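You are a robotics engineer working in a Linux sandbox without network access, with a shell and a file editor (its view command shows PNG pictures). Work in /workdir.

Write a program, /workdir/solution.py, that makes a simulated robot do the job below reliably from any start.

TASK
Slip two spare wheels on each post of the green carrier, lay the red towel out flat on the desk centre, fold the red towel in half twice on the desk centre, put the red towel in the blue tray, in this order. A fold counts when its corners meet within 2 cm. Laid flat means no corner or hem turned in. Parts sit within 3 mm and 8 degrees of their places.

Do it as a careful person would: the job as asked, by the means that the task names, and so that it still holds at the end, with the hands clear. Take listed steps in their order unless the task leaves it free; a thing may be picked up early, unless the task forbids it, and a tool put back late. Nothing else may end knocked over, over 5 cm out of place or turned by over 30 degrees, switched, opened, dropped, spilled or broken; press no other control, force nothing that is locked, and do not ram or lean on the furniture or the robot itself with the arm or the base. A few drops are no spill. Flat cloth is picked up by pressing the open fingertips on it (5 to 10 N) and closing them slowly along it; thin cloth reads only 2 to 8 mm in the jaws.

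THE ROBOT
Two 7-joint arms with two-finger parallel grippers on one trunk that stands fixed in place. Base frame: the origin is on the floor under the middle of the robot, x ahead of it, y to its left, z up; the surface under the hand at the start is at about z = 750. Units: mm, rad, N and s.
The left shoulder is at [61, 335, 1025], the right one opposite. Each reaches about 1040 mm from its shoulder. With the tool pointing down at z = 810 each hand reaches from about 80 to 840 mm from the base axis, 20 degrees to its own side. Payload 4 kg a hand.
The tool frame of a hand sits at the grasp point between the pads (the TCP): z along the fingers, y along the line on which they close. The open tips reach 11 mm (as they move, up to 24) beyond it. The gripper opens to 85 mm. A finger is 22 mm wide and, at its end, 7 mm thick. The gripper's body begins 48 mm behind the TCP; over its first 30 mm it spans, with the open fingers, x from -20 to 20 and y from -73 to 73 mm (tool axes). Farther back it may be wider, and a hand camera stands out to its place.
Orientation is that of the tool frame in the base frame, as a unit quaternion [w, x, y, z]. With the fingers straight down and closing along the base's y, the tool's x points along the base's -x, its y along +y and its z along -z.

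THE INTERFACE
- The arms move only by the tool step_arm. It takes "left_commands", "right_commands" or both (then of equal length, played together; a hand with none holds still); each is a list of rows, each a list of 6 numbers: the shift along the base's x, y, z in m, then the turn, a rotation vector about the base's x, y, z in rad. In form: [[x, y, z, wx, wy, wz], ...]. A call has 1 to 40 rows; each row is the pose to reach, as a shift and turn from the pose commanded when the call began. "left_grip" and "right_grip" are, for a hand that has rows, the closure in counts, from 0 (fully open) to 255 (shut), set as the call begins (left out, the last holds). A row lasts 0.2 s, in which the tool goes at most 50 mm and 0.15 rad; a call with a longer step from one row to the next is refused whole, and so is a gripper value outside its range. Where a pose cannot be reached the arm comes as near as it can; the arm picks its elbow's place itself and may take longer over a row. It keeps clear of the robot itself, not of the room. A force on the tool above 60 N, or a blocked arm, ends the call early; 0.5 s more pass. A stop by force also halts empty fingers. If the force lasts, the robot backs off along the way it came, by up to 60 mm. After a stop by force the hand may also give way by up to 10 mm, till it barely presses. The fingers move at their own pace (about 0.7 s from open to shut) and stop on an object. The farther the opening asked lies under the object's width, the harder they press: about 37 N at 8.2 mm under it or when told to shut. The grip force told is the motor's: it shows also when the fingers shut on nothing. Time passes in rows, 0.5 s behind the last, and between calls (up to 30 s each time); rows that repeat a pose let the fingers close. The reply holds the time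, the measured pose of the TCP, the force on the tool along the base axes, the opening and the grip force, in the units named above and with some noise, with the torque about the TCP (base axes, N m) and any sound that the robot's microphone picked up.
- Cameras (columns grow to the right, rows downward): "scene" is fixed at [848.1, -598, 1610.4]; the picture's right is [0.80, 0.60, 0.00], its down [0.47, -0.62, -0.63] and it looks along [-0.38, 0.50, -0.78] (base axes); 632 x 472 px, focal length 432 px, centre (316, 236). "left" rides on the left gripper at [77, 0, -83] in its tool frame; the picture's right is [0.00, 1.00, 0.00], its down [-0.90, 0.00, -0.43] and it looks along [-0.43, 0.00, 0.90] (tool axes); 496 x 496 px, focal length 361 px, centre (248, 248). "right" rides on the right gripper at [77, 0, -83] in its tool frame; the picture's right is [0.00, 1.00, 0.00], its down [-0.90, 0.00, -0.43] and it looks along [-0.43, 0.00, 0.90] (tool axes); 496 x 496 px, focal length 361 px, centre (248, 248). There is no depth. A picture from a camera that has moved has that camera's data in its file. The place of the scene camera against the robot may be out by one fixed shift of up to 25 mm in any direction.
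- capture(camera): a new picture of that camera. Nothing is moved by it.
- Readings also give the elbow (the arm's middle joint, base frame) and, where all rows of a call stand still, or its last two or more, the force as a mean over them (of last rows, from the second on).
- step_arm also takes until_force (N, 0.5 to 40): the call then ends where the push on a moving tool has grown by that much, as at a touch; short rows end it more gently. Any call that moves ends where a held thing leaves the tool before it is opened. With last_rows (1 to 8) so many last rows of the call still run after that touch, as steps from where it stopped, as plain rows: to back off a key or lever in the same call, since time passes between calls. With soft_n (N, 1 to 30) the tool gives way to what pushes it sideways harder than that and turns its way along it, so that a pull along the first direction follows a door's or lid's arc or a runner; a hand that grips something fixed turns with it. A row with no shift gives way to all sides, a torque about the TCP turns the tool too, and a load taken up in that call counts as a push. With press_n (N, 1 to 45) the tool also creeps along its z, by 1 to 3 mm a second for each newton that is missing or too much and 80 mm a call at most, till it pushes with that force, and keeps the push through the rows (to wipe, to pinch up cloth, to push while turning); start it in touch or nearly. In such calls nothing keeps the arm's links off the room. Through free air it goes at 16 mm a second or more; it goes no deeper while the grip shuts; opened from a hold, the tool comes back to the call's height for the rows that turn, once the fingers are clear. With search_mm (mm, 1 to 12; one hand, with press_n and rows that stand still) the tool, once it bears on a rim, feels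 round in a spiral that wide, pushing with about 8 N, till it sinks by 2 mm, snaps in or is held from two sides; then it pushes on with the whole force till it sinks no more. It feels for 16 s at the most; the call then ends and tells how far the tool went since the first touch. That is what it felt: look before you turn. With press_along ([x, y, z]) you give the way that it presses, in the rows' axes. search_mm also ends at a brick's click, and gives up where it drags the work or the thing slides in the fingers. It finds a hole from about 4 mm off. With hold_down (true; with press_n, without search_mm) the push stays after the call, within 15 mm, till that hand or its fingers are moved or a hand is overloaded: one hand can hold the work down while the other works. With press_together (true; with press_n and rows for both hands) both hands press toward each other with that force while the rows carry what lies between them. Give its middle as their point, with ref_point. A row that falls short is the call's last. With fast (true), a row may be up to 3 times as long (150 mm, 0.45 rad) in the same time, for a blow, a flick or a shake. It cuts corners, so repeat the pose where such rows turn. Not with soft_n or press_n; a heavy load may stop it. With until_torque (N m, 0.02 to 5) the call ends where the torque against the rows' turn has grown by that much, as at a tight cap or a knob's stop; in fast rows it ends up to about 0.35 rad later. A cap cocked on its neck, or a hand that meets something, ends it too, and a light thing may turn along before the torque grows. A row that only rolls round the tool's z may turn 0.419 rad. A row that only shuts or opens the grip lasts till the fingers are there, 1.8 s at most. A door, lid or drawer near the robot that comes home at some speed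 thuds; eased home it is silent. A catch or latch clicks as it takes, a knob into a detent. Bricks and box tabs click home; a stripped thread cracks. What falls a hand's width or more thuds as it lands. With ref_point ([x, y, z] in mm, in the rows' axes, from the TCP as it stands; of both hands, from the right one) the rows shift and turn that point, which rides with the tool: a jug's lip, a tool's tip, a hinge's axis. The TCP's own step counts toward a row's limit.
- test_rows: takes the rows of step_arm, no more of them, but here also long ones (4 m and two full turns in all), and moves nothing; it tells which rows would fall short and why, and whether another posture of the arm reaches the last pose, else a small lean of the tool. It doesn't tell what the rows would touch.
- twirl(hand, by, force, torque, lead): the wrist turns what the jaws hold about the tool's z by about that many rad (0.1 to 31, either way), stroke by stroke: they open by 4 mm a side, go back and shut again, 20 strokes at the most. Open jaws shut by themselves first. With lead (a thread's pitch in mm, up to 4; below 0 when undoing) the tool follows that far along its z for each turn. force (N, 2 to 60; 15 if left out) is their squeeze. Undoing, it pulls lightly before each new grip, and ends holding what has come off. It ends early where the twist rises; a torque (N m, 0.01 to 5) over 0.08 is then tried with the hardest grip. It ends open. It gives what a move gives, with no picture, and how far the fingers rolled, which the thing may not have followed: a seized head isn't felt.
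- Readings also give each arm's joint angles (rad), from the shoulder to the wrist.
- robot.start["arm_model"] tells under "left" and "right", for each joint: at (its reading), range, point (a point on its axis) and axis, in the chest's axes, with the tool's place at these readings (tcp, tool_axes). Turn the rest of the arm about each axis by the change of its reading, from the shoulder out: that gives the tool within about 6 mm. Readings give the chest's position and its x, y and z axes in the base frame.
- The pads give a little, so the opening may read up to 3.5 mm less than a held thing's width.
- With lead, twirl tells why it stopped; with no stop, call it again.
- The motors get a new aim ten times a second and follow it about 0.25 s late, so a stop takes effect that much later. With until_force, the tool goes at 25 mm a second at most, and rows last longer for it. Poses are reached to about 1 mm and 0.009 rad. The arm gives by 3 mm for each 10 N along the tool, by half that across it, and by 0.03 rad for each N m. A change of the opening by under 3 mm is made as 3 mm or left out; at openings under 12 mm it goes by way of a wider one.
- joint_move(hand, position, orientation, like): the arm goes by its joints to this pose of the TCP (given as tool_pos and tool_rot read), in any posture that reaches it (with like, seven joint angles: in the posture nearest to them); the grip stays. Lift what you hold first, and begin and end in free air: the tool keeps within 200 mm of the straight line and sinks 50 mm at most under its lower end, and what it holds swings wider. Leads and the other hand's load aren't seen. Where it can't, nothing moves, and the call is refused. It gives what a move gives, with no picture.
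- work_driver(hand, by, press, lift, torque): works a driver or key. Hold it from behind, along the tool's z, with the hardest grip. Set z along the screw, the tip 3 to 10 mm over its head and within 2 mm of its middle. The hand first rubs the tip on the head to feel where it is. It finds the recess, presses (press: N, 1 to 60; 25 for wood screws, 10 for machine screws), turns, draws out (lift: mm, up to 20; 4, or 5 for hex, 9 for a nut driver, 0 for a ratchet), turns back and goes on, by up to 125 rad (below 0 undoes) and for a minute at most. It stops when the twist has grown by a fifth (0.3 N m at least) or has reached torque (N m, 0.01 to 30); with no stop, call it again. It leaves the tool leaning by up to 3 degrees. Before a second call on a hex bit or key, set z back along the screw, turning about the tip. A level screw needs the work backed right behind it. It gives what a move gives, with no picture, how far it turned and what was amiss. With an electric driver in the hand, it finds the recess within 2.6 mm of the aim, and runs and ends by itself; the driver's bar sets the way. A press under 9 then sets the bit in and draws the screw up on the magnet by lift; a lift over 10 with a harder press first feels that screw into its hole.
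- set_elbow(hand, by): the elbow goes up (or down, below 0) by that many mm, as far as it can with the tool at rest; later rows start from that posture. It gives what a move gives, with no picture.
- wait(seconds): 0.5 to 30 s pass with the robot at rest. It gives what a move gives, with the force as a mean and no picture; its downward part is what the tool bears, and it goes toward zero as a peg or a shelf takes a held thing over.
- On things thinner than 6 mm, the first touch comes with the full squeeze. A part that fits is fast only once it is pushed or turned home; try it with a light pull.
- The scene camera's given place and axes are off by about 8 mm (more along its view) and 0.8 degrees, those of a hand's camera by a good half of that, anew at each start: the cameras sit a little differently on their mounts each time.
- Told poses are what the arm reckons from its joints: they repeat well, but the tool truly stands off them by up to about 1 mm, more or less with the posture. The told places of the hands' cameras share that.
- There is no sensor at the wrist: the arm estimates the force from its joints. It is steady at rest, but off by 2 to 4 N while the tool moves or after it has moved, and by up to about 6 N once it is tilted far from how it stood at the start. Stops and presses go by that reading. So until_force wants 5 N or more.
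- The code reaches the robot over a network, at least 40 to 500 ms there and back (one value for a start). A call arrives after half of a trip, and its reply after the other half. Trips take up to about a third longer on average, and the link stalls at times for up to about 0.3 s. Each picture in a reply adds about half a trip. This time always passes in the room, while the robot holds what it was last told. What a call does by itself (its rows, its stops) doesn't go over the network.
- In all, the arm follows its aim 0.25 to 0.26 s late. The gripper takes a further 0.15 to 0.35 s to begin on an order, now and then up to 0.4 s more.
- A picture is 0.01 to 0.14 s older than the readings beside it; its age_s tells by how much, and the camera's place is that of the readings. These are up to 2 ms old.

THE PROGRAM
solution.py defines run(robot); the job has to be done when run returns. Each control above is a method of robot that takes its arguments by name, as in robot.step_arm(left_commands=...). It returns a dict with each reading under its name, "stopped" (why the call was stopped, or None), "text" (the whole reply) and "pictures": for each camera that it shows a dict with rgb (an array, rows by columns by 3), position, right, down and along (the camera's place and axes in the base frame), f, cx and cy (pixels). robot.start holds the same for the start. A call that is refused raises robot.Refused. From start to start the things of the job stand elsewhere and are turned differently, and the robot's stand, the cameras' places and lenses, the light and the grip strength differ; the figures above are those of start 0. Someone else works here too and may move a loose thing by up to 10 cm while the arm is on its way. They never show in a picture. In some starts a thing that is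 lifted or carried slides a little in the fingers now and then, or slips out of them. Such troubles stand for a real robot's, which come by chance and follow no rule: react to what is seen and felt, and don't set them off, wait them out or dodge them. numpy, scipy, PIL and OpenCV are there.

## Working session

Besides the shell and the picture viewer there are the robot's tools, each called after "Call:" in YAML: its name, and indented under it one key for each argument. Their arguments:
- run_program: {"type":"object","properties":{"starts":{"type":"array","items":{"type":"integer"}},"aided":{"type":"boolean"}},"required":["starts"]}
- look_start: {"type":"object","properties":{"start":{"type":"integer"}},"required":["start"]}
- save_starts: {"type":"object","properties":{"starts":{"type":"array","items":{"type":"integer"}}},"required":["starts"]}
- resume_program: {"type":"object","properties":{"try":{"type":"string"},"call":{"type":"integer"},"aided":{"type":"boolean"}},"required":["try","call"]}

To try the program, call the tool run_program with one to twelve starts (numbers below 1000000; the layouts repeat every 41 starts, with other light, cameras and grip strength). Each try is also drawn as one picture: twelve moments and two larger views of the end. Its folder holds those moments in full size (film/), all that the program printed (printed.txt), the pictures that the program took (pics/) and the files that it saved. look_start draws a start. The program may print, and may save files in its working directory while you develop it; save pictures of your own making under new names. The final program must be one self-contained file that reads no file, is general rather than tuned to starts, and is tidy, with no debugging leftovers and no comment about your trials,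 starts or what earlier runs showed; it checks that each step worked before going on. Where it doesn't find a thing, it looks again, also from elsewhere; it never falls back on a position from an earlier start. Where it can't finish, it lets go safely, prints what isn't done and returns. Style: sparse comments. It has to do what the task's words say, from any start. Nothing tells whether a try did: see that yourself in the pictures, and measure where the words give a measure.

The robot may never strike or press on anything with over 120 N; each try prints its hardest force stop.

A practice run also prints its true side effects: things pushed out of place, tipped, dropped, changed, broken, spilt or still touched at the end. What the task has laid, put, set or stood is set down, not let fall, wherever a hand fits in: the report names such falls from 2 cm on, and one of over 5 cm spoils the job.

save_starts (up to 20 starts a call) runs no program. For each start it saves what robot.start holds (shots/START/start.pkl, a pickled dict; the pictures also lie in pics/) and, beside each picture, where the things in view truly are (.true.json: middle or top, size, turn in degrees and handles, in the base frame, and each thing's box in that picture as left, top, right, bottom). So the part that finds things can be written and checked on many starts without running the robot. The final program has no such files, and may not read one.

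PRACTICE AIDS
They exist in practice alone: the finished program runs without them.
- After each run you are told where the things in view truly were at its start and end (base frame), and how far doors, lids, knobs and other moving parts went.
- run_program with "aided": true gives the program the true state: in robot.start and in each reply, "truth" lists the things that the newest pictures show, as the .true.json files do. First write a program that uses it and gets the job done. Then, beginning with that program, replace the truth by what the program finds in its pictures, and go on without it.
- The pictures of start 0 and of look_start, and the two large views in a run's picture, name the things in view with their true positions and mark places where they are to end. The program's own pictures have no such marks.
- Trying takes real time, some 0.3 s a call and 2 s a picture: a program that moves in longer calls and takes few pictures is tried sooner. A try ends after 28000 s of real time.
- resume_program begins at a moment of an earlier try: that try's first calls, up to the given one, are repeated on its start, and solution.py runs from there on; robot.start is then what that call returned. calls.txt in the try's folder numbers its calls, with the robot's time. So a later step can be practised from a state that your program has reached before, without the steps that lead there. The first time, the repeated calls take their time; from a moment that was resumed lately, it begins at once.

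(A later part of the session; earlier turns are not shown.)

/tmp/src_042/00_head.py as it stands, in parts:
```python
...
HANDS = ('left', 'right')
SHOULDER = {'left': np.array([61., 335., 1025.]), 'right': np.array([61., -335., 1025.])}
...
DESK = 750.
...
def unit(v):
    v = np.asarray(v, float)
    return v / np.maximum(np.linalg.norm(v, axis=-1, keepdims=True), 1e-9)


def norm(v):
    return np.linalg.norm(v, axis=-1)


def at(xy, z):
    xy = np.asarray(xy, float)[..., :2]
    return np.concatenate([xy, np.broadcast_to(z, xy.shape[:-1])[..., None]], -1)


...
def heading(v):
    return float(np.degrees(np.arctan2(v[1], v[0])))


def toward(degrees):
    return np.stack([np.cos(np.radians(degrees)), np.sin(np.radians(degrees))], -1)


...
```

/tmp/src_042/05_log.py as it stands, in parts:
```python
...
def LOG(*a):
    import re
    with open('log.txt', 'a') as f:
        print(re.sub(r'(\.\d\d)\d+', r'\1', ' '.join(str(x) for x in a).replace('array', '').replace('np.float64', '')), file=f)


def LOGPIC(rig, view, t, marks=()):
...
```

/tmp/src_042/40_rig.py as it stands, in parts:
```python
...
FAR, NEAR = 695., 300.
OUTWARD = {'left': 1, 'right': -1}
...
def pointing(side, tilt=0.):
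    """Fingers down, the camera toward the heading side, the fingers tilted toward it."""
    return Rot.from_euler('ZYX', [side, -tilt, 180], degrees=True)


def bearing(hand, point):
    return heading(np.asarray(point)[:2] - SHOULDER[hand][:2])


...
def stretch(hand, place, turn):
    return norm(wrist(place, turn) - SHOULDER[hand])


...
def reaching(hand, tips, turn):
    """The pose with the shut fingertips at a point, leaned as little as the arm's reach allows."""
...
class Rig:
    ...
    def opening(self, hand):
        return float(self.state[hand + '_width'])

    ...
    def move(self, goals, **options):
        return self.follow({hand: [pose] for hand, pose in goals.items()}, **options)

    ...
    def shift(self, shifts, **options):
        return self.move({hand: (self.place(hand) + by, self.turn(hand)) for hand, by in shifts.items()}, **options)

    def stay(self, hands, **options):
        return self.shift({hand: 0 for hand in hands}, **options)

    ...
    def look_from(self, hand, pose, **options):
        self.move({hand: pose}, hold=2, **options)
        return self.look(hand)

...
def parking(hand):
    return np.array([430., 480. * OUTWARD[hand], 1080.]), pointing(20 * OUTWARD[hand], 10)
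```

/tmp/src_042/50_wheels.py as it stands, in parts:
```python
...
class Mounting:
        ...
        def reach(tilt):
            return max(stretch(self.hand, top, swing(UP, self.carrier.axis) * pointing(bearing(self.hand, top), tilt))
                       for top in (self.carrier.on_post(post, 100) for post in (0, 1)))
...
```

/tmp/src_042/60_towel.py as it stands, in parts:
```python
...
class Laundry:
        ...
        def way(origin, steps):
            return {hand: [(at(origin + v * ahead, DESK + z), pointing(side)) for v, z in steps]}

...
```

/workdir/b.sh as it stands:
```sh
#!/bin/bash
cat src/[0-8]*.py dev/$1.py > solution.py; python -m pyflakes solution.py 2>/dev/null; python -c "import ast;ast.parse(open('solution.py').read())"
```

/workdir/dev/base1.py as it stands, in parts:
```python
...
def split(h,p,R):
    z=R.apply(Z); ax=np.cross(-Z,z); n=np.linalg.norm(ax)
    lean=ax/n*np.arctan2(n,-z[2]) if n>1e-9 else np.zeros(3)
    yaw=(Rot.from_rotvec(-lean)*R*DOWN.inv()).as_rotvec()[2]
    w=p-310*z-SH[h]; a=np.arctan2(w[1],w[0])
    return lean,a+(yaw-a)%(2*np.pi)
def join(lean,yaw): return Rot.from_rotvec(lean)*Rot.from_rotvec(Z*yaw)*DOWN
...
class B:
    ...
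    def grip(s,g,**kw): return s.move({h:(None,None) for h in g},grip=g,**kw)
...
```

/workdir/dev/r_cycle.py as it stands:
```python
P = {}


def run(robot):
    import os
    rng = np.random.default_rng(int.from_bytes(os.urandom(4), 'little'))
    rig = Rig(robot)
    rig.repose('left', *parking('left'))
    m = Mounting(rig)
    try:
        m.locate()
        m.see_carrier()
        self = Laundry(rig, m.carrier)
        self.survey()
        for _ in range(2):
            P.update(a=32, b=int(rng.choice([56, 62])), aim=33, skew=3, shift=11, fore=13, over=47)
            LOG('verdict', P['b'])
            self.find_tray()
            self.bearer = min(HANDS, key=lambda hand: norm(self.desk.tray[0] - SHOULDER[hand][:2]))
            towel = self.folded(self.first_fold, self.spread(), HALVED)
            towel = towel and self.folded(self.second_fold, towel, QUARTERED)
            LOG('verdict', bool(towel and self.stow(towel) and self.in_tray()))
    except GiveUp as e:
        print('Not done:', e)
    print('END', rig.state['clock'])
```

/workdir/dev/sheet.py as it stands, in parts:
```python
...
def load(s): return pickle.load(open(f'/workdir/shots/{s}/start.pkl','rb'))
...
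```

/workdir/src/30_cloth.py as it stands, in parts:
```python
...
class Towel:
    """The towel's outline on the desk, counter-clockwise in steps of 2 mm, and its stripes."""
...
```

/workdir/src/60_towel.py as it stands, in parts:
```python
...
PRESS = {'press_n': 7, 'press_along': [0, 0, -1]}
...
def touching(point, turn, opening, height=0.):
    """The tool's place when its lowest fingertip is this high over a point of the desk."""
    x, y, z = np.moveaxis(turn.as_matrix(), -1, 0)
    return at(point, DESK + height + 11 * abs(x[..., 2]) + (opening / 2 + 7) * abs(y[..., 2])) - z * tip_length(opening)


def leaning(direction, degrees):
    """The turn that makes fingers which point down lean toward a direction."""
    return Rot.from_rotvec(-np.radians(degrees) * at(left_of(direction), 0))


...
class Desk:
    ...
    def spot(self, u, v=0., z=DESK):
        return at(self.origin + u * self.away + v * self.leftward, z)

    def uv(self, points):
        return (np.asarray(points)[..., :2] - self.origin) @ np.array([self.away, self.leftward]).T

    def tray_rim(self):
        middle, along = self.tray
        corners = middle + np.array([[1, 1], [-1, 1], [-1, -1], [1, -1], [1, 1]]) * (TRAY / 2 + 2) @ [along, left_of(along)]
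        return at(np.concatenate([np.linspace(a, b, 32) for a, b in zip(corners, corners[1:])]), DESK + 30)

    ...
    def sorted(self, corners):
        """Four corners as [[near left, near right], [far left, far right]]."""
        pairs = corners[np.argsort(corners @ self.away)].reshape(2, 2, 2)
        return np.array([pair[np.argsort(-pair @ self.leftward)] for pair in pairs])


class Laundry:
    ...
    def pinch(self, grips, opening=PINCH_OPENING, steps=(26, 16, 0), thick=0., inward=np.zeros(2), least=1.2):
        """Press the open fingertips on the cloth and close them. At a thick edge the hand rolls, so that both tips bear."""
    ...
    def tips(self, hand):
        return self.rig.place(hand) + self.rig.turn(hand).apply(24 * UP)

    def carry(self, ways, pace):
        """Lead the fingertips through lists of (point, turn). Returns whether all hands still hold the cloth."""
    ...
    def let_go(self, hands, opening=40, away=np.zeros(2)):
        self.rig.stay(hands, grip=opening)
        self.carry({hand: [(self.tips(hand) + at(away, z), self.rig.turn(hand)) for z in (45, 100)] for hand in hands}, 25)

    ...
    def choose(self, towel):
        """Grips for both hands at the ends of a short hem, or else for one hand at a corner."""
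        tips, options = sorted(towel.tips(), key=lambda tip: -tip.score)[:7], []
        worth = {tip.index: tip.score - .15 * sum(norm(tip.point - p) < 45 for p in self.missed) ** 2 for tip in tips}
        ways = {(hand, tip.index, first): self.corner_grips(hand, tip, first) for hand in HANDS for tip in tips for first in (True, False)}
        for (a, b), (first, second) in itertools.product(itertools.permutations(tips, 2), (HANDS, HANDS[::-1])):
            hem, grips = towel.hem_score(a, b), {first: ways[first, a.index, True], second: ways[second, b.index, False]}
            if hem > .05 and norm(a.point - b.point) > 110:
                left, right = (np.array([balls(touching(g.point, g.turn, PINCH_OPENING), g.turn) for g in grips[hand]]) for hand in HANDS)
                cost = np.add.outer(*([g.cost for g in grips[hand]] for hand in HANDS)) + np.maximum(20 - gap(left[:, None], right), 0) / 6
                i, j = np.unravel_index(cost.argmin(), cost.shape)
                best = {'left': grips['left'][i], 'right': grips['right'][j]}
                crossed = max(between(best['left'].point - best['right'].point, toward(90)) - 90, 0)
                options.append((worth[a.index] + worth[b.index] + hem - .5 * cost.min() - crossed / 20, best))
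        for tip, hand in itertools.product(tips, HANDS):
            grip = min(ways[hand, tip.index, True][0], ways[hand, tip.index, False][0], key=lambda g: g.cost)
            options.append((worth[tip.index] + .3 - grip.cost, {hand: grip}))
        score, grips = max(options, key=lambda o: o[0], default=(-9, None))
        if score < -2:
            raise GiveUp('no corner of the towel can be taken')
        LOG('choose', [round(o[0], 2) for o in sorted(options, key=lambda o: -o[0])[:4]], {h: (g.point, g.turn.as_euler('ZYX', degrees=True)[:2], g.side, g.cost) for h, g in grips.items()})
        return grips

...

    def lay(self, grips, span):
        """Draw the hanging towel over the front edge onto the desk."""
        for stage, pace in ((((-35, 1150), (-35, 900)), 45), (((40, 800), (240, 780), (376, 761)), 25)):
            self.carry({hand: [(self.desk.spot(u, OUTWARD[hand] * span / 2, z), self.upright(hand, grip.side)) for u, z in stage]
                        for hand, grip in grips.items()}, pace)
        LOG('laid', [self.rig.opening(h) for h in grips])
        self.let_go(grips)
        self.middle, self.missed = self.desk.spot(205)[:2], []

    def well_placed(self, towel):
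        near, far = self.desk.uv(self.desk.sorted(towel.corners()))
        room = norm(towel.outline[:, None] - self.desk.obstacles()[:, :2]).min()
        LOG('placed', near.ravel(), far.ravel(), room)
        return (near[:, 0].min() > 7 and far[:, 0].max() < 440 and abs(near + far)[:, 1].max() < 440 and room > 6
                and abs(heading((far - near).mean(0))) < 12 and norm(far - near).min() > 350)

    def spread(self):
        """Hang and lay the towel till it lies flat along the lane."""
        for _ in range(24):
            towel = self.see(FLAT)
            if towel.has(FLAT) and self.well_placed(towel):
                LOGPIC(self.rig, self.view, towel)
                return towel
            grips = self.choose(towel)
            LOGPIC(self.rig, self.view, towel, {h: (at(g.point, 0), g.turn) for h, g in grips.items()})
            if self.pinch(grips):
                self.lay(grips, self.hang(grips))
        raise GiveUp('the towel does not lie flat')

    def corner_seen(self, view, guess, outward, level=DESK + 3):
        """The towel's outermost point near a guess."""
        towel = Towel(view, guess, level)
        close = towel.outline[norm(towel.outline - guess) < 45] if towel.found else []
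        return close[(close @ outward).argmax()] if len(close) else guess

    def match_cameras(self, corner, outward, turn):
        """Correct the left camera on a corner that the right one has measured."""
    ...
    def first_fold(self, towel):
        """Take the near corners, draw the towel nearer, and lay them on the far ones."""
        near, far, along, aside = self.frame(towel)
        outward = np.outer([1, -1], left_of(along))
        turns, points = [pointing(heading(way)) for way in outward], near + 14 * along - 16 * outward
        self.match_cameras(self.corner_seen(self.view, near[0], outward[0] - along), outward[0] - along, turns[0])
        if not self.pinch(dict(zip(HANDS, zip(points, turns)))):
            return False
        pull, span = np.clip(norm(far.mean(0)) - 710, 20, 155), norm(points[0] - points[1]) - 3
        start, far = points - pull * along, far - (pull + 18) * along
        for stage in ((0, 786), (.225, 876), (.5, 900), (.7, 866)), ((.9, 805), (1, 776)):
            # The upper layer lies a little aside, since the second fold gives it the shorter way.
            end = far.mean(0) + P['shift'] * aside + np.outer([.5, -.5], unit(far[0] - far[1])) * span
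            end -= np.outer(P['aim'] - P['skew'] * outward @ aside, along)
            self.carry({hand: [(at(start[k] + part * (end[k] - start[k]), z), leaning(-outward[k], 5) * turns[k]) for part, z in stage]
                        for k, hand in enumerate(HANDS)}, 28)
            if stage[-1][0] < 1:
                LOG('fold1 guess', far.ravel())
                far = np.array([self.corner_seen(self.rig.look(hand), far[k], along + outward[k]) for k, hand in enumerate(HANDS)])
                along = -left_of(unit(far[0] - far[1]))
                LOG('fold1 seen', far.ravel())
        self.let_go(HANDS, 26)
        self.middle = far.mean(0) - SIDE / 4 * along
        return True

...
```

```bash
cd /workdir; sed -n 85,116p runs/045_start28/log.txt | cut -c1-260; python dev/sum.py 045 19 20 21 22 23 24 25 27 28 29
```

```text
first_fold True [ 500.26   80.93  492.61 -199.39  695.73   79.24  693.93 -208.19] [195.48 201.51] [280.43 287.43]
shape 10 [195.48 201.51 280.43 287.43] 11.52 56136.0
pinch {'left': (([ 536.58, -182.3 ]), ([ 539.58, -180.19,  759.97]), 10.4), 'right': (([ 681.44, -188.63]), ([ 684.92, -184.05,  758.57]), 7.2)}
pinched {'left': 9.6, 'right': 6.0}
room 24.30
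fold2 guess [695.52  71.24]
  look right 235.6 [([[701.0, 54.0, 760.0], [699.0, -41.0, 861.0], [694.0, -40.0, 833.0], [702.0, 43.0, 755.0]], 0.28, 861.0)]
fold2 seen [698.96  52.78] {'left': ([545.76, -37.66, 836.98]), 'right': ([691.58, -39.59, 836.33])}
room 24.46
fold2 guess [698.96  52.78]
  look right 237.5 [([[701.0, 55.0, 760.0], [704.0, -5.0, 821.0], [699.0, -6.0, 793.0], [702.0, 43.0, 755.0]], 0.27, 821.0)]
fold2 seen [698.66  52.98] {'left': ([551.32,  -2.67, 795.88]), 'right': ([696.49,  -4.04, 796.3 ])}
room 24.51
fold2 guess [698.66  52.98]
  look right 238.9 [([[701.0, 57.0, 759.0], [705.0, 6.0, 810.0], [700.0, 5.0, 782.0], [702.0, 45.0, 754.0]], 0.26, 810.0)]
fold2 seen [699.05  54.59] {'left': ([553.53,   7.5 , 785.62]), 'right': ([697.59,   6.63, 785.77])}
room 23.90
joints left [-0.37  0.08  0.03  1.68 -0.02  1.2   0.06]
joints right [ 0.69  0.32 -0.16  1.27  0.39  1.27 -0.9 ]
  look right 246.3 [([[701.0, 57.0, 758.0], [710.0, 51.0, 764.0], [703.0, 45.0, 780.0], [702.0, 45.0, 753.0]], 0.26, 782.0)]
second_fold True [512.81  54.96 506.5  -75.51 708.78  52.99 702.17 -87.06] [195.98 196.01] [130.62 140.21]
shape 18 [130.62 140.21 195.98 196.01] 7.32 27479.0
joints left [-0.36  0.09  0.03  1.67 -0.01  1.21  0.04]
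joints right [ 0.77  0.56 -0.43  0.81  0.28  1.37 -0.12]
  look right 250.0 [([[701.0, 57.0, 758.0], [710.0, 51.0, 764.0], [703.0, 45.0, 780.0], [702.0, 45.0, 753.0]], 0.26, 782.0)]
tray (([496.61, 284.23]), ([-1.  ,  0.05])) desk 0.04 [563.25 -73.42 750.  ]
pinch {'left': (([674.66,  -7.87]), ([678.48,  -9.6 , 764.53]), 13.6)}
pinched {'left': 12.8}
room 412.64
verdict False
verdict 56
joints left [-0.34  0.09  0.06  1.67 -0.01  1.21  0.06]
== 19 
   verdict 56
  rounds 2
   f1 L [-11, 12] R [9, 15] jaws 4 4 seen-true [[-5, -1], [4, 4]] dims [184, 185, 280, 289]
   seco MAX 18 jaws 8 6 seen-true [-3, 0] flaps [[14, 34], [0, 38], [12, 41], [3, 48]] z [3, 28, 21, 13] dims [199, 202, 133, 143]
   stow MAX 29 jaws 18 [[0, 0], [-16, 22], [0, 20], [-18, 23]] z [7, 35, 28, 7] dims [193, 199, 138, 126]
   verdict True
   verdict 62
  rounds 3
   f1 L [-4, 10] R [7, 13] jaws 4 4 seen-true [[-1, -2], [3, 4]] dims [188, 186, 280, 285]
   seco MAX 16 jaws 7 7 seen-true [-2, 1] flaps [[7, 45], [8, 40], [12, 55], [5, 56]] z [3, 23, 19, 9] dims [192, 196, 131, 146]
   stow MAX 16 jaws 16 [[0, 0], [1, -11], [4, 5], [-1, 3]] z [7, 26, 23, 13] dims [192, 193, 134, 143]
   verdict True 
== 20 
   verdict 56
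  rounds 2
   f1 L [-5, 12] R [5, 8] jaws 4 4 seen-true [[1, -1], [5, 6]] dims [186, 188, 281, 283]
   seco MAX 15 jaws 9 7 seen-true [-2, 1] flaps [[8, 40], [7, 38], [10, 53], [4, 52]] z [3, 28, 14, 9] dims [195, 198, 136, 145]
   stow MAX 8 jaws 17 [[0, 0], [-1, -1], [4, 4], [-4, 4]] z [7, 27, 17, 12] dims [196, 202, 136, 122]
   verdict True
   verdict 56
  rounds 3
   f1 L [-4, 5] R [1, 12] jaws 3 5 seen-true [[4, 1], [7, 6]] dims [185, 184, 277, 277]
   seco MAX 15 jaws 11 8 seen-true [-1, 0] flaps [[11, 45], [11, 36], [16, 50], [9, 50]] z [3, 21, 16, 8] dims [198, 198, 135, 144]
   stow MAX 16 jaws 18 [[0, 0], [2, -4], [6, 12], [-1, 7]] z [7, 27, 19, 12] dims [194, 190, 137, 127]
   verdict True 
== 21 
   verdict 56
  rounds 2
   f1 L [-6, 11] R [4, 9] jaws 6 5 seen-true [[-5, -1], [1, 5]] dims [187, 187, 281, 280]
   seco MAX 15 jaws 9 7 seen-true [-2, 0] flaps [[5, 40], [5, 40], [5, 55], [-1, 51]] z [3, 30, 17, 10] dims [198, 203, 136, 146]
   stow MAX 19 jaws 19 [[0, 0], [-6, 4], [-3, 19], [-11, 16]] z [7, 25, 18, 13] dims [188, 196, 134, 146]
   verdict True
   verdict 56 
  rounds 24 unfinished
== 22 
   verdict 62
  rounds 2
   f1 L [-9, 12] R [5, 14] jaws 5 4 seen-true [[1, -5], [0, 3]] dims [187, 185, 280, 286]
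   seco MAX 16 jaws 10 8 seen-true [-1, 1] flaps [[10, 35], [3, 36], [9, 46], [1, 48]] z [3, 26, 16, 9] dims [195, 198, 134, 143]
   stow MAX 24 jaws 16 [[0, 0], [-12, 4], [-5, 15], [-17, 17]] z [7, 28, 19, 14] dims [198, 202, 138, 145]
   verdict True
   verdict 62
  SHORT 285.7 ['right hand out of reach, approached as far as the arm can: row 14 (row 14: the arm would meet the other arm; short by 19.0 mm and 0.07
  rounds 2
   f1 L [-3, 10] R [-4, 14] jaws 4 4 seen-true [[3, -5], [1, 2]] dims [194, 197, 280, 287]
   seco MAX 17 jaws 11 8 seen-true [-1, 2] flaps [[10, 38], [11, 31], [15, 43], [7, 48]] z [3, 23, 14, 10] dims [187, 183, 138, 145]
   stow MAX 21 jaws 17 [[0, 0], [3, -13], [6, 4], [-6, 6]] z [7, 28, 18, 14] dims [202, 173, 136, 143]
   stow MAX 21 jaws 17 [[0, 0], [3, -13], [6, 4], [-6, 6]] z [7, 28, 18, 14] dims [203, 188, 134, 144]
   verdict True 
== 23 
   verdict 56
  rounds 5
   f1 L [-29, 9] R [-19, 16] jaws 4 3 seen-true [[-1, -2], [2, 2]] dims [206, 198, 282, 274]
   verdict False
   verdict 62
  rounds 2
   f1 L [-3, 10] R [3, 12] jaws 4 4 seen-true [[-1, -1], [3, 3]] dims [186, 185, 281, 283]
   seco MAX 32 jaws 9 8 seen-true [-2, -2] flaps [[9, 38], [7, 16], [17, 41], [8, 48]] z [3, 30, 21, 11] dims [196, 199, 134, 144]
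   stow MAX 71 jaws 18 [[0, 0], [14, 53], [13, 69], [4, 71]] z [7, 23, 9, 7] dims [185, 203, 141, 134]
   verdict True 
== 24 
   verdict 56
  rounds 2
   f1 L [3, 11] R [8, 12] jaws 4 4 seen-true [[3, -1], [5, 4]] dims [188, 185, 280, 284]
   seco MAX 17 jaws 9 6 seen-true [0, -1] flaps [[-3, 41], [-5, 40], [2, 55], [-1, 52]] z [3, 29, 15, 9] dims [198, 195, 136, 146]
   stow MAX 12 jaws 16 [[0, 0], [3, 4], [10, 7], [4, 5]] z [7, 27, 20, 14] dims [193, 200, 135, 126]
   verdict True
   verdict 62
  rounds 9
   f1 L [-4, 8] R [0, 11] jaws 4 4 seen-true [[6, -3], [3, 2]] dims [193, 199, 283, 282]
   seco MAX 16 jaws 9 8 seen-true [0, 1] flaps [[6, 42], [8, 37], [12, 52], [5, 50]] z [3, 24, 12, 8] dims [183, 187, 139, 147]
   stow MAX 11 jaws 20 [[0, 0], [8, -5], [11, -1], [5, -2]] z [7, 26, 17, 12] dims [200, 181, 136, 122]
   verdict True 
== 25 
   verdict 56
  rounds 4
   f1 L [-6, 10] R [-3, 15] jaws 5 5 seen-true [[0, 1], [1, 3]] dims [191, 197, 282, 285]
   seco MAX 19 jaws 6 8 seen-true [0, 1] flaps [[8, 38], [8, 29], [15, 43], [5, 48]] z [4, 27, 12, 11] dims [192, 189, 136, 142]
   stow MAX 23 jaws 16 [[0, 0], [15, -17], [21, -2], [7, 4]] z [7, 26, 17, 15] dims [170, 210, 136, 140]
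   stow MAX 23 jaws 16 [[0, 0], [15, -17], [21, -2], [7, 4]] z [7, 26, 17, 15] dims [183, 208, 130, 141]
   verdict False
   verdict 62
  SHORT 387.9 ['right hand out of reach, approached as far as the arm can: row 13 (row 13: the arm would meet the other arm; short by 22.0 mm and 0.07
  rounds 2
   f1 L [-11, 14] R [7, 12] jaws 4 4 seen-true [[-2, -1], [4, 3]] dims [188, 186, 281, 287]
   seco MAX 16 jaws 6 8 seen-true [-4, 1] flaps [[17, 31], [9, 38], [16, 46], [11, 46]] z [3, 26, 15, 9] dims [196, 199, 133, 145]
   stow MAX 22 jaws 16 [[0, 0], [-11, 4], [-6, 14], [-15, 16]] z [7, 27, 19, 14] dims [199, 200, 141, 146]
   verdict True 
== 27 
   verdict 56
  rounds 2
   f1 L [-4, 10] R [6, 13] jaws 5 4 seen-true [[4, -1], [2, 3]] dims [187, 187, 281, 285]
   seco MAX 13 jaws 6 8 seen-true [-3, 3] flaps [[12, 36], [11, 34], [14, 46], [10, 47]] z [3, 28, 16, 10] dims [198, 199, 135, 147]
   stow MAX 19 jaws 18 [[0, 0], [1, -12], [1, 3], [-5, 6]] z [7, 26, 20, 15] dims [197, 209, 138, 145]
   verdict True
   verdict 56
  SHORT 256.6 ['right hand out of reach, approached as far as the arm can: row 12 (row 12: the arm would meet the other arm; short by 24.0 mm and 0.08
  SHORT 295.0 ['right hand out of reach, approached as far as the arm can: row 13 (row 13: joint 1 at its end (1 is at the shoulder); short by 13.0 mm
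  rounds 5
   f1 L [1, 9] R [3, 16] jaws 4 4 seen-true [[7, -1], [3, 4]] dims [187, 185, 280, 284]
   seco MAX 16 jaws 7 10 seen-true [-3, -1] flaps [[4, 44], [7, 38], [9, 53], [4, 54]] z [3, 23, 14, 8] dims [197, 195, 133, 146]
   stow MAX 15 jaws 18 [[0, 0], [3, -8], [6, 7], [0, 5]] z [7, 23, 19, 13] dims [195, 193, 139, 151]
   verdict True 
== 28 
   verdict 62
  rounds 3
   f1 L [-2, 11] R [8, 17] jaws 4 4 seen-true [[-1, -4], [2, 3]] dims [195, 202, 280, 287]
   seco MAX 12 jaws 10 6 seen-true [-2, -2] flaps [[4, 38], [5, 38], [12, 44], [3, 50]] z [3, 30, 14, 8] dims [196, 196, 131, 140]
   verdict False
   verdict 56
  rounds 3
   f1 L [-4, 9] R [2, 10] jaws 4 4 seen-true [[-2, -4], [5, 4]] dims [187, 186, 281, 283]
   seco MAX 18 jaws 8 7 seen-true [-3, 0] flaps [[12, 46], [5, 40], [11, 57], [8, 56]] z [3, 23, 15, 9] dims [189, 196, 134, 146]
   stow MAX 20 jaws 18 [[0, 0], [-4, -11], [1, 8], [-3, 5]] z [7, 24, 21, 14] dims [188, 191, 134, 144]
   verdict True 
== 29 
   verdict 62
  rounds 2
   f1 L [-4, 9] R [6, 13] jaws 4 5 seen-true [[1, 1], [2, 2]] dims [185, 187, 280, 284]
   second_fold False jaws 8 5
   verdict False
   verdict 56
  rounds 2
   f1 L [-6, 12] R [5, 10] jaws 4 4 seen-true [[2, 0], [4, 3]] dims [185, 187, 279, 281]
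   seco MAX 19 jaws 9 7 seen-true [-2, 0] flaps [[5, 41], [2, 34], [7, 52], [0, 52]] z [3, 28, 19, 10] dims [197, 198, 135, 145]
   stow MAX 17 jaws 17 [[0, 0], [-1, -9], [2, 7], [-6, 7]] z [7, 27, 21, 16] dims [191, 205, 139, 145]
   verdict True 
```

```bash
cd /workdir; grep -h "^placed" runs/04[235]_start*/log.txt | awk '{gsub(/[\[\]]/," "); print int($2), int($4), int($6), int($8), "v", int(($3+$5+$7+$9)/4), "room", int($10)}' | sort -n | awk '{printf "%s | ", $0} END {print ""}' | fold -w 250; grep -h "^choose\|^placed\|^taut" runs/045_start21/log.txt | tail -6 | cut -c1-260; ls shots | tr '\n' ' '
```

```text
-12 39 378 424 v -31 room 79 | -9 -5 391 391 v 1 room 56 | -8 -4 392 393 v 1 room 56 | -8 -6 392 391 v 0 room 55 | -7 -4 392 392 v 1 room 56 | -7 -4 393 392 v 1 room 55 | -7 -5 392 392 v 0 room 56 | -6 -4 393 392 v 2 room 56 | -6 -4 393 392 v 2 room 
56 | -6 -5 393 392 v 2 room 56 | -6 -5 393 392 v 2 room 57 | -6 -5 393 392 v 3 room 56 | -6 -5 393 393 v 2 room 57 | -6 -7 393 390 v 2 room 54 | -5 -6 393 390 v 3 room 56 | -5 -6 395 391 v 3 room 56 | -5 -6 395 392 v 1 room 55 | -5 12 395 408 v -10 r
oom 60 | -4 -6 387 392 v -1 room 50 | -4 -6 395 387 v 2 room 56 | 0 0 0 0 v 36 room 0 | 0 25 395 418 v -23 room 59 | 3 -4 400 396 v 5 room 75 | 3 39 398 425 v -27 room 80 | 5 0 394 400 v 0 room 79 | 10 7 398 402 v -6 room 45 | 13 18 412 413 v -5 room
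 111 | 13 21 404 411 v 0 room 52 | 14 22 414 412 v -9 room 114 | 15 19 409 416 v -1 room 97 | 15 21 414 410 v -6 room 84 | 16 29 402 411 v -12 room 53 | 17 19 417 418 v -2 room 82 | 17 22 414 420 v -3 room 96 | 17 36 414 428 v -11 room 85 | 17 43 409
 434 v -3 room 54 | 17 44 409 429 v -18 room 32 | 18 0 0 0 v 32 room 0 | 18 16 409 417 v 4 room 35 | 18 17 415 411 v 8 room 65 | 19 19 410 407 v 0 room 69 | 19 32 411 419 v -10 room 50 | 20 0 0 0 v 33 room 0 | 20 0 0 0 v 34 room 0 | 20 0 0 0 v 35 roo
m 0 | 20 16 411 406 v 3 room 73 | 20 19 416 411 v -2 room 40 | 20 20 418 417 v 1 room 102 | 20 22 408 413 v -3 room 76 | 20 24 412 418 v 1 room 117 | 21 17 407 408 v 0 room 78 | 21 35 413 417 v -10 room 89 | 22 19 419 417 v 3 room 104 | 22 43 411 436
 v -16 room 71 | 23 0 0 0 v 32 room 0 | 23 0 0 0 v 36 room 0 | 23 43 412 431 v -12 room 86 | 24 16 409 410 v 3 room 69 | 24 30 424 419 v -10 room 139 | 24 9 406 399 v 7 room 61 | 27 87 396 469 v -31 room 138 | 28 44 417 436 v -13 room 56 | 30 33 418 
424 v -1 room 52 | 31 21 423 413 v 8 room 34 | 31 25 422 410 v -15 room 33 | 33 0 0 0 v 37 room 0 | 34 18 424 409 v 0 room 79 | 35 -4 421 393 v 17 room 7 | 35 21 422 415 v 12 room 92 | 36 21 423 415 v 5 room 68 | 39 23 427 414 v 14 room 91 | 42 18 43
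7 416 v 18 room 105 | 45 0 0 0 v 42 room 0 | 47 22 433 411 v 24 room 69 | 64 10 436 407 v 36 room 1 | 
placed [  -7.19  137.77   -4.24 -141.78] [ 393.35  137.26  392.95 -128.85] 55.92
choose [(2.71), (2.64), (1.05), (1.02)] {'left': (([784.63,  88.41]), ([  0.38, -20.  ]), (0.18), (0.25)), 'right': (([ 785.94, -142.02]), ([  0.36, -20.  ]), (0.18), (0.25))}
taut 214.89 [(4.4, [-1.3, -2.5, 0.3]), (4.4, [2.0, 3.6, 0.0])]
placed [  -7.27  137.74   -4.86 -139.75] [ 392.2   137.47  392.43 -127.94] 56.91
choose [(2.72), (2.61), (1.05), (1.03)] {'left': (([783.71,  89.55]), ([  2.25, -20.  ]), (0.18), (0.25)), 'right': (([ 785.35, -141.24]), ([ -1.37, -20.  ]), (0.18), (0.25))}
taut 214.89 [(4.4, [-1.7, -2.1, 0.4]), (4.4, [0.2, 3.7, 0.2])]
0 1 10 11 12 13 14 15 16 17 18 19 2 20 21 22 23 24 25 26 27 28 29 3 30 31 32 33 34 35 36 37 38 39 4 5 6 7 8 9 
```

Call:
look_start:
  start: 26

```text
clock: 0.0
left_tool_pos: [538.4, -73.0, 1028.3]
left_tool_rot: [0.0, 0.0, 1.0, 0.0]
left_ft_force: [0.0, 0.0, 0.0]
left_moment: [0.0, 0.0, 0.0]
left_width: 85.1
left_gripper_force: 0.0
left_joint angles: [0.702, 0.838, 0.012, 0.63, -0.009, 1.672, 2.447]
left_elbow: [301.9, 132.1, 1306.0]
right_tool_pos: [207.5, -781.4, 1020.7]
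right_tool_rot: [0.0, 0.0, 1.0, 0.0]
right_ft_force: [0.0, 0.0, 0.0]
right_moment: [0.0, 0.0, 0.0]
right_width: 85.1
right_gripper_force: 0.1
right_joint angles: [-1.063, 0.421, 0.3, 1.415, -0.126, 1.325, -1.773]
right_elbow: [140.1, -484.9, 1408.1]
chest position: [0.1, -0.1, 1024.8]
chest axes: [[1.0, 0.0002, 0.0], [-0.0002, 1.0, 0.0], [0.0, 0.0, 1.0]]
pictures: runs/046_start26/pics/000_scene.png, runs/046_start26/pics/000_right.png, runs/046_start26/pics/000_left.png
```

View /workdir/runs/046_start26/pics/000_scene.png

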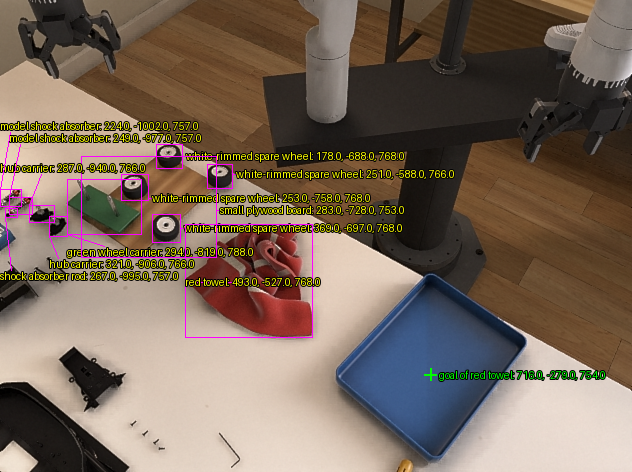

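```bash
cd /workdir; python - <<'E'
import json,glob,numpy as np
for s in range(40):
    f=sorted(glob.glob(f'shots/{s}/pics/*scene*.true.json')) or sorted(glob.glob(f'shots/{s}/*scene*.true.json'))
    t=json.load(open(f[0])); t=t if isinstance(t,list) else t.get('things',t)
    d={x['name']:x for x in t}
    if s==0: print(list(d)); print(d.get('desk centre'))
    c=[x for x in t if 'centre' in x['name']]
    if c:
        x=c[0]; print(s,{k:x[k] for k in x if k not in('name','box')})
E
```

```text
['green wheel carrier', 'white-rimmed spare wheel', 'red towel', 'desk centre', 'pit tray', 'small plywood board', 'wheel nut', 'hub carrier', 'model shock absorber', 'shock absorber rod']
{'name': 'desk centre', 'top': [565.0, -40.0, 750.0], 'size': [470.0, 390.0], 'yaw': -90.0}
0 {'top': [565.0, -40.0, 750.0], 'size': [470.0, 390.0], 'yaw': -90.0}
1 {'top': [665.0, 60.0, 750.0], 'size': [470.0, 390.0], 'yaw': -90.0}
2 {'top': [665.0, -40.0, 750.0], 'size': [470.0, 390.0], 'yaw': -90.0}
3 {'top': [615.0, -90.0, 750.0], 'size': [470.0, 390.0], 'yaw': -90.0}
4 {'top': [615.0, -40.0, 750.0], 'size': [470.0, 390.0], 'yaw': -90.0}
5 {'top': [513.0, -499.0, 750.0], 'size': [470.0, 390.0], 'yaw': -135.0}
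6 {'top': [565.0, 60.0, 750.0], 'size': [470.0, 390.0], 'yaw': -90.0}
7 {'top': [665.0, 10.0, 750.0], 'size': [470.0, 390.0], 'yaw': -90.0}
8 {'top': [615.0, -40.0, 750.0], 'size': [470.0, 390.0], 'yaw': -90.0}
9 {'top': [615.0, -40.0, 750.0], 'size': [470.0, 390.0], 'yaw': -90.0}
10 {'top': [715.0, 60.0, 750.0], 'size': [470.0, 390.0], 'yaw': -90.0}
11 {'top': [715.0, 60.0, 750.0], 'size': [470.0, 390.0], 'yaw': -90.0}
12 {'top': [615.0, 60.0, 750.0], 'size': [470.0, 390.0], 'yaw': -90.0}
13 {'top': [715.0, -40.0, 750.0], 'size': [470.0, 390.0], 'yaw': -90.0}
14 {'top': [565.0, -40.0, 750.0], 'size': [470.0, 390.0], 'yaw': -90.0}
15 {'top': [615.0, 110.0, 750.0], 'size': [470.0, 390.0], 'yaw': -90.0}
16 {'top': [715.0, 110.0, 750.0], 'size': [470.0, 390.0], 'yaw': -90.0}
17 {'top': [715.0, 60.0, 750.0], 'size': [470.0, 390.0], 'yaw': -90.0}
18 {'top': [665.0, 110.0, 750.0], 'size': [470.0, 390.0], 'yaw': -90.0}
19 {'top': [665.0, 10.0, 750.0], 'size': [470.0, 390.0], 'yaw': -90.0}
20 {'top': [565.0, -40.0, 750.0], 'size': [470.0, 390.0], 'yaw': -90.0}
21 {'top': [615.0, -40.0, 750.0], 'size': [470.0, 390.0], 'yaw': -90.0}
22 {'top': [615.0, 60.0, 750.0], 'size': [470.0, 390.0], 'yaw': -90.0}
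23 {'top': [565.0, -40.0, 750.0], 'size': [470.0, 390.0], 'yaw': -90.0}
25 {'top': [665.0, 60.0, 750.0], 'size': [470.0, 390.0], 'yaw': -90.0}
26 {'top': [548.0, -534.0, 750.0], 'size': [470.0, 390.0], 'yaw': -135.0}
27 {'top': [715.0, 60.0, 750.0], 'size': [470.0, 390.0], 'yaw': -90.0}
28 {'top': [565.0, -90.0, 750.0], 'size': [470.0, 390.0], 'yaw': -90.0}
29 {'top': [665.0, -90.0, 750.0], 'size': [470.0, 390.0], 'yaw': -90.0}
30 {'top': [615.0, 10.0, 750.0], 'size': [470.0, 390.0], 'yaw': -90.0}
31 {'top': [565.0, -40.0, 750.0], 'size': [470.0, 390.0], 'yaw': -90.0}
32 {'top': [615.0, -40.0, 750.0], 'size': [470.0, 390.0], 'yaw': -90.0}
33 {'top': [665.0, -40.0, 750.0], 'size': [470.0, 390.0], 'yaw': -90.0}
34 {'top': [715.0, 110.0, 750.0], 'size': [470.0, 390.0], 'yaw': -90.0}
35 {'top': [615.0, 60.0, 750.0], 'size': [470.0, 390.0], 'yaw': -90.0}
36 {'top': [615.0, 110.0, 750.0], 'size': [470.0, 390.0], 'yaw': -90.0}
37 {'top': [665.0, 10.0, 750.0], 'size': [470.0, 390.0], 'yaw': -90.0}
38 {'top': [715.0, 10.0, 750.0], 'size': [470.0, 390.0], 'yaw': -90.0}
39 {'top': [665.0, 110.0, 750.0], 'size': [470.0, 390.0], 'yaw': -90.0}
```

```bash
cd /workdir; cat > dev/t_lay.py <<'E'
import glob,re,ast,sys,numpy as np
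num=lambda l:[float(x) for x in re.findall(r'-?\d+\.?\d*',l)]
rows=[]
for d in sorted(sum([glob.glob(f'/workdir/runs/{r}_start*') for r in sys.argv[1:]],[])):
    ch=None
    for l in open(d+'/log.txt'):
        if l.startswith('tray') and 'desk' in l: hd=num(l[l.index('desk'):])[0]
        if l.startswith('choose'):
            v=num(l[l.index('{'):]); ch=np.reshape(v,(-1,6)); taut=None
        if l.startswith('taut'): taut=num(l)[0]
        if l.startswith('placed') and ch is not None and len(ch)==2 and taut:
            v=num(l)
            rows.append((d.split('/')[-1],ch[0,4]-hd,ch[1,4]-hd,taut,v[4],v[6],v[0],v[2],np.mean(v[1:8:2]))); ch=None
seen=set()
for r in sorted(rows,key=lambda r:(round(r[1]/20),round(r[2]/20))):
    k=(r[0],round(r[1]),round(r[2]),round(r[4]/5))
    if k not in seen: print(r[0],' '.join('%5.0f'%x for x in r[1:]))
    seen.add(k)
E
python dev/t_lay.py 042 043 045
```

```text
Traceback (most recent call last):
  File "/workdir/dev/t_lay.py", line 13, in <module>
    rows.append((d.split('/')[-1],ch[0,4]-hd,ch[1,4]-hd,taut,v[4],v[6],v[0],v[2],np.mean(v[1:8:2]))); ch=None
                                                             ~^^^
IndexError: list index out of range
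```

```bash
cd /workdir; sed -i 's/if l.startswith(.placed.) and ch/if l.startswith("placed") and len(num(l))==9 and ch/' dev/t_lay.py; python dev/t_lay.py 042 043 045
```

```text
045_start23     0   -90   198   436   407    64    11    37
045_start23     0   -90   221   395   409    -6    13   -11
043_start17     0     0   227   388   393    -5    -7    -2
045_start21     0     0   216   395   387    -5    -7     3
045_start21     0     0   215   392   391    -9    -6     2
045_start27     0     0   215   401   396     3    -4     5
043_start16    60    10   242   399   403    11     7    -6
043_start9    60     0   227   394   401     6     1    -1
043_start0    90   -90   246   396   470    27    87   -32
043_start0    75   -90   240   437   416    42    19    18
043_start0    75   -90   241   424   419    25    31   -10
043_start10    75   -75   245   412   419    20    25     2
043_start10    75   -90   241   428   415    39    23    14
043_start11    90   -90   241   418   424    30    34    -1
043_start11    75   -75   260   379   424   -13    39   -31
043_start11    90   -90   230   404   411    14    21     1
043_start12    90   -90   223   406   399    24    10     7
043_start12    75   -75   236   416   411    19    17     8
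043_start14    90   -90   242   417   419    17    20    -3
043_start14    75   -75   243   415   411    15    22    -6
043_start15    90   -90   243   412   414    14    18    -5
043_start15    90   -90   242   414   413    14    23    -9
043_start16    90   -90   244   412   437    22    43   -17
043_start17    75   -75   251   396   418     0    25   -23
043_start17    90   -90   240   424   413    31    22     8
043_start17    90   -75   243   417   436    28    45   -13
043_start7    90   -90   231   422   416    36    21    13
043_start7    75   -75   221   433   411    48    23    25
043_start9    90   -90   239   407   409    21    17     1
043_start9    90   -90   241   411   407    20    16     4
045_start19    90   -90   242   410   411    25    16     4
045_start20    75   -75   243   414   421    17    23    -4
045_start20    90   -75   240   409   417    16    20    -2
045_start21    75   -75   232   409   430    18    44   -19
045_start22    90   -90   242   402   411    16    30   -12
045_start22    90   -90   236   412   419    20    33   -10
045_start23    75   -90   241   410   418    19    17     4
045_start23    75   -90   238   417   412    20    19    -2
045_start24    75   -90   243   409   435    17    43    -4
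045_start24    90   -90   212   423   410    31    26   -16
045_start25    90   -90   241   409   413    21    23    -3
045_start25    75   -75   240   425   409    35    18     0
045_start27    75   -90   244   424   415    37    21     6
045_start27    90   -90   231   414   428    18    36   -12
045_start28    75   -75   224   399   426     4    40   -28
045_start28    90   -90   243   419   418    23    19     4
045_start28    90   -75   242   418   418    20    20     1
045_start29    90   -90   241   414   418    22    35   -11
045_start29    90   -75   242   412   432    24    44   -13
043_start16    90    10   222   421   394    35    -4    18
```

```bash
cd /workdir; cp -r src /tmp/src_045; python - <<'E'
p='src/60_towel.py'; s=open(p).read()
old=s[s.index("    def lay(self"):s.index("    def well_placed")]
new='''    def lay(self, grips, span):
        """Draw the hanging towel over the front edge onto the desk, as far as the hands reach."""
        desk = self.desk
        limits = {hand: desk.limit(hand, OUTWARD[hand] * span / 2) for hand in grips}
        short = min(limits.values()) < 330
        ends = {hand: min(limits.values()) if short else 391 - 19 * abs(toward(grip.side) @ desk.leftward) for hand, grip in grips.items()}
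        for stage, pace in ((((-.1, 1150), (-.1, 900)), 45), (((.11, 800), (.64, 780), (1, 772 if short else 761)), 25)):
            self.carry({hand: [(desk.spot(part * (ends[hand] if part > .5 else 370), OUTWARD[hand] * span / 2, z), self.upright(hand, grip.side))
                               for part, z in stage] for hand, grip in grips.items()}, pace)
        LOG('laid', [self.rig.opening(h) for h in grips], ends)
        if short:
            self.slide_up(*sorted(limits, key=limits.get))
        else:
            self.let_go(grips)
        self.middle, self.missed = desk.spot(205)[:2], []

    def slide_up(self, holder, hand):
        """While one hand keeps its corner, press on the hem's middle with the other; then slide the towel up the lane."""
        rig, desk, turn = self.rig, self.desk, pointing(self.desk.heading)
        u = desk.uv(self.tips(holder))[0]
        self.let_go([hand])
        view = rig.look_from(hand, (touching(desk.spot(u - 20, -20), turn, 76, 110), turn), grip=76)
        towel = Towel(view, desk.spot(u))
        hem = [a for a, b in desk.uv(towel.outline) if abs(b) < 10] if towel.found else []
        LOGPIC(rig, view, towel)
        LOG('hem', u, max(hem, default=0))
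        point = desk.spot(max(max(hem, default=u) - 25, 20))
        rig.move({hand: (touching(point, turn, 76, 25), turn)}, pace=25, hold=1)
        rig.move({hand: (touching(point, turn, 76, 4), turn)}, pace=5, until_force=10)
        rig.stay([hand], hold=4, hold_down=True, **PRESS)
        self.let_go([holder])
        rig.move({holder: parking(holder)})
        rig.shift({hand: desk.spot(382) - point}, pace=14, hold=1, **PRESS)
        self.let_go([hand], 76)

'''
s=s.replace(old,new)
s=s.replace('''    def tray_rim(self):''','''    def limit(self, hand, v):
        """How far up the lane a leaning hand reaches."""
        shoulder = self.uv(SHOULDER[hand])
        return shoulder[0] + np.sqrt(max(935 ** 2 - (v - shoulder[1]) ** 2, 0))

    def tray_rim(self):''')
s=s.replace('''            options.append((worth[tip.index] + .3 - grip.cost, {hand: grip}))''','''            options.append((worth[tip.index] + .3 - grip.cost - 9 * (self.desk.limit(hand, 0) < 330), {hand: grip}))''')
old=s[s.index("        turns, points = [pointing(heading(way))"):s.index("            if stage[-1][0] < 1:")]
new='''        turns, points, insets, aims = [], [], [], []
        for hand, corner, out in zip(HANDS, near, outward):
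            upright = stretch(hand, at(corner + 14 * along - 16 * out, 775), pointing(0)) < FAR - 5
            points.append(corner + 14 * along - (16 if upright else P['in0']) * out)
            turns.append(pointing(heading(out)) if upright else reaching(hand, at(points[-1], DESK), pointing(bearing(hand, corner)))[1])
            insets.append(0 if upright else P['in1'])
            aims.append(P['aim'] if upright else P['aim1'])
        points, insets, aims = np.array(points), np.array(insets), np.array(aims)
        self.match_cameras(self.corner_seen(self.view, near[0], outward[0] - along), outward[0] - along, turns[0])
        if not self.pinch(dict(zip(HANDS, zip(points, turns)))):
            return False
        pull, span = np.clip(max(norm(far.mean(0)) - 710, *(norm(far[k] - SHOULDER[hand][:2]) - 920 for k, hand in enumerate(HANDS))), 20, 165), norm(near[0] - near[1]) - 35
        start, far = points - pull * along, far - (pull + 18) * along
        for stage in ((0, 786), (.225, 876), (.5, 900), (.7, 866)), ((.9, 805), (1, 776)):
            # The upper layer lies a little aside, since the second fold gives it the shorter way.
            end = far.mean(0) + P['shift'] * aside + np.outer(np.array([1, -1]) * (span / 2 - insets), unit(far[0] - far[1]))
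            end -= np.outer(aims - P['skew'] * outward @ aside, along)
            self.carry({hand: [(at(start[k] + part * (end[k] - start[k]), z), leaning(-outward[k], 5) * turns[k]) for part, z in stage]
                        for k, hand in enumerate(HANDS)}, 28)
'''
s=s.replace(old,new)
open(p,'w').write(s)
p='dev/r_cycle.py'; s=open(p).read()
s=s.replace("over=47)","over=47, in0=25, in1=16, aim1=20)")
open(p,'w').write(s)
E
./b.sh r_cycle
```

```text
(no output)
```

Call:
run_program:
  starts: [5,26]
  aided: true

```text
start 5: the program ran to its end; ended at 445 s after 210 calls; force stops 0; side effects: pit towel on the floor; picture: runs/047_start5/film.png
truly, at the start (base frame, mm): green wheel carrier middle [301.0, -746.0, 789.0], turned -135.0 degrees; white-rimmed spare wheel middle [182.0, -586.0, 766.0], turned -162.0 degrees; white-rimmed spare wheel middle [163.0, -668.0, 768.0], turned -135.0 degrees; white-rimmed spare wheel middle [305.0, -629.0, 767.0], turned 136.0 degrees; white-rimmed spare wheel middle [218.0, -723.0, 768.0], turned -135.0 degrees; red towel middle [459.0, -464.0, 769.0], its own corners [[468.0, -439.0, 753.0], [350.0, -452.0, 753.0], [481.0, -593.0, 753.0], [544.0, -352.0, 753.0]], 29% lying open; desk centre top [513.0, -499.0, 750.0], turned -135.0 degrees; pit tray top [708.0, -215.0, 754.0], turned -135.0 degrees; small plywood board middle [247.0, -693.0, 753.0], turned -135.0 degrees; wheel nut middle [283.0, -870.0, 780.0], turned -115.0 degrees; wheel nut middle [251.0, -902.0, 780.0], turned -165.0 degrees; hub carrier middle [285.0, -871.0, 766.0], turned -115.0 degrees; hub carrier middle [252.0, -904.0, 766.0], turned -165.0 degrees; model shock absorber middle [213.0, -942.0, 757.0],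 turned -135.0 degrees; drive shaft middle [380.0, -861.0, 753.0], turned -139.0 degrees
truly, at the end (base frame, mm): green wheel carrier middle [301.0, -746.0, 789.0], turned -135.0 degrees; white-rimmed spare wheel middle [182.0, -586.0, 766.0], turned -162.0 degrees; white-rimmed spare wheel middle [163.0, -668.0, 768.0], turned -135.0 degrees; white-rimmed spare wheel middle [304.0, -629.0, 767.0], turned 140.0 degrees; white-rimmed spare wheel middle [218.0, -723.0, 768.0], turned -135.0 degrees; red towel middle [279.0, -396.0, 15.0], its own corners [[242.0, -398.0, 3.0], [213.0, -418.0, 33.0], [178.0, -534.0, 4.0], [354.0, -363.0, 2.0]], 32% lying open; desk centre top [513.0, -499.0, 750.0], turned -135.0 degrees; pit tray top [708.0, -215.0, 754.0], turned -135.0 degrees
truly, parts that move: shock absorber rod slides from 0 (shut) to 11 (open) mm: -0 at the start, -0 to -0 on the way, -0 at the end; right suspension arm turns from 0 (shut) to 22 (open) degrees: -0 at the start, -0 to -0 on the way, -0 at the end; crown gear turns from 0 (shut) to 360 (open) degrees: -0 at the start, -0 to -0 on the way, -0 at the end
Not done: the towel could not be seen whole
END 445.3

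start 26: the program ran to its end; ended at 814 s after 372 calls; force stops 0; side effects: none; picture: runs/047_start26/film.png
truly, at the start (base frame, mm): green wheel carrier middle [294.0, -819.0, 788.0], turned 48.0 degrees; white-rimmed spare wheel middle [251.0, -588.0, 766.0], turned -116.0 degrees; white-rimmed spare wheel middle [178.0, -688.0, 768.0], turned -50.0 degrees; white-rimmed spare wheel middle [369.0, -697.0, 768.0], turned 180.0 degrees; white-rimmed spare wheel middle [253.0, -758.0, 768.0], turned -135.0 degrees; red towel middle [493.0, -527.0, 768.0], its own corners [[509.0, -500.0, 753.0], [394.0, -458.0, 756.0], [484.0, -667.0, 754.0], [632.0, -461.0, 753.0]], 33% lying open; desk centre top [548.0, -534.0, 750.0], turned -135.0 degrees; pit tray top [716.0, -279.0, 754.0], turned -142.0 degrees; small plywood board middle [283.0, -728.0, 753.0], turned -135.0 degrees; wheel nut middle [318.0, -905.0, 780.0], turned -115.0 degrees; wheel nut middle [287.0, -937.0, 780.0], turned -165.0 degrees; hub carrier middle [321.0, -906.0, 766.0], turned -115.0 degrees; hub carrier middle [287.0, -940.0, 766.0], turned -165.0 degrees; model shock absorber middle [249.0, -977.0, 757.0], turned -135.0 degrees; shock absorber rod middle [267.0, -995.0, 757.0], slid to -0.0 (shut 0.0, open 11.0); model shock absorber middle [224.0, -1002.0, 757.0], turned -135.0 degrees
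truly, at the end (base frame, mm): green wheel carrier middle [294.0, -819.0, 788.0], turned 48.0 degrees; white-rimmed spare wheel middle [251.0, -588.0, 766.0], turned -116.0 degrees; white-rimmed spare wheel middle [178.0, -688.0, 768.0], turned -50.0 degrees; white-rimmed spare wheel middle [369.0, -697.0, 768.0], turned 180.0 degrees; white-rimmed spare wheel middle [253.0, -758.0, 768.0], turned -135.0 degrees; red towel middle [499.0, -523.0, 756.0], its own corners [[446.0, -677.0, 772.0], [661.0, -536.0, 754.0], [653.0, -483.0, 755.0], [458.0, -674.0, 753.0]], 50% lying open; desk centre top [548.0, -534.0, 750.0], turned -135.0 degrees; pit tray top [716.0, -279.0, 754.0], turned -142.0 degrees; 2 mm black hex key middle [796.0, -618.0, 751.0], turned -147.0 degrees; blue tray middle [716.0, -279.0, 765.0], turned -142.0 degrees; gearbox cover middle [641.0, -827.0, 761.0], turned 131.0 degrees; small screwdriver middle [919.0, -404.0, 758.0], turned -38.0 degrees; model car chassis middle [758.0, -929.0, 766.0], turned 136.0 degrees; small plywood board middle [283.0, -728.0, 753.0], turned -135.0 degrees; drive shaft middle [416.0, -897.0, 753.0], turned -139.0 degrees
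truly, parts that move: shock absorber rod slides from 0 (shut) to 11 (open) mm: -0 at the start, -0 to -0 on the way, -0 at the end
END 813.9
```

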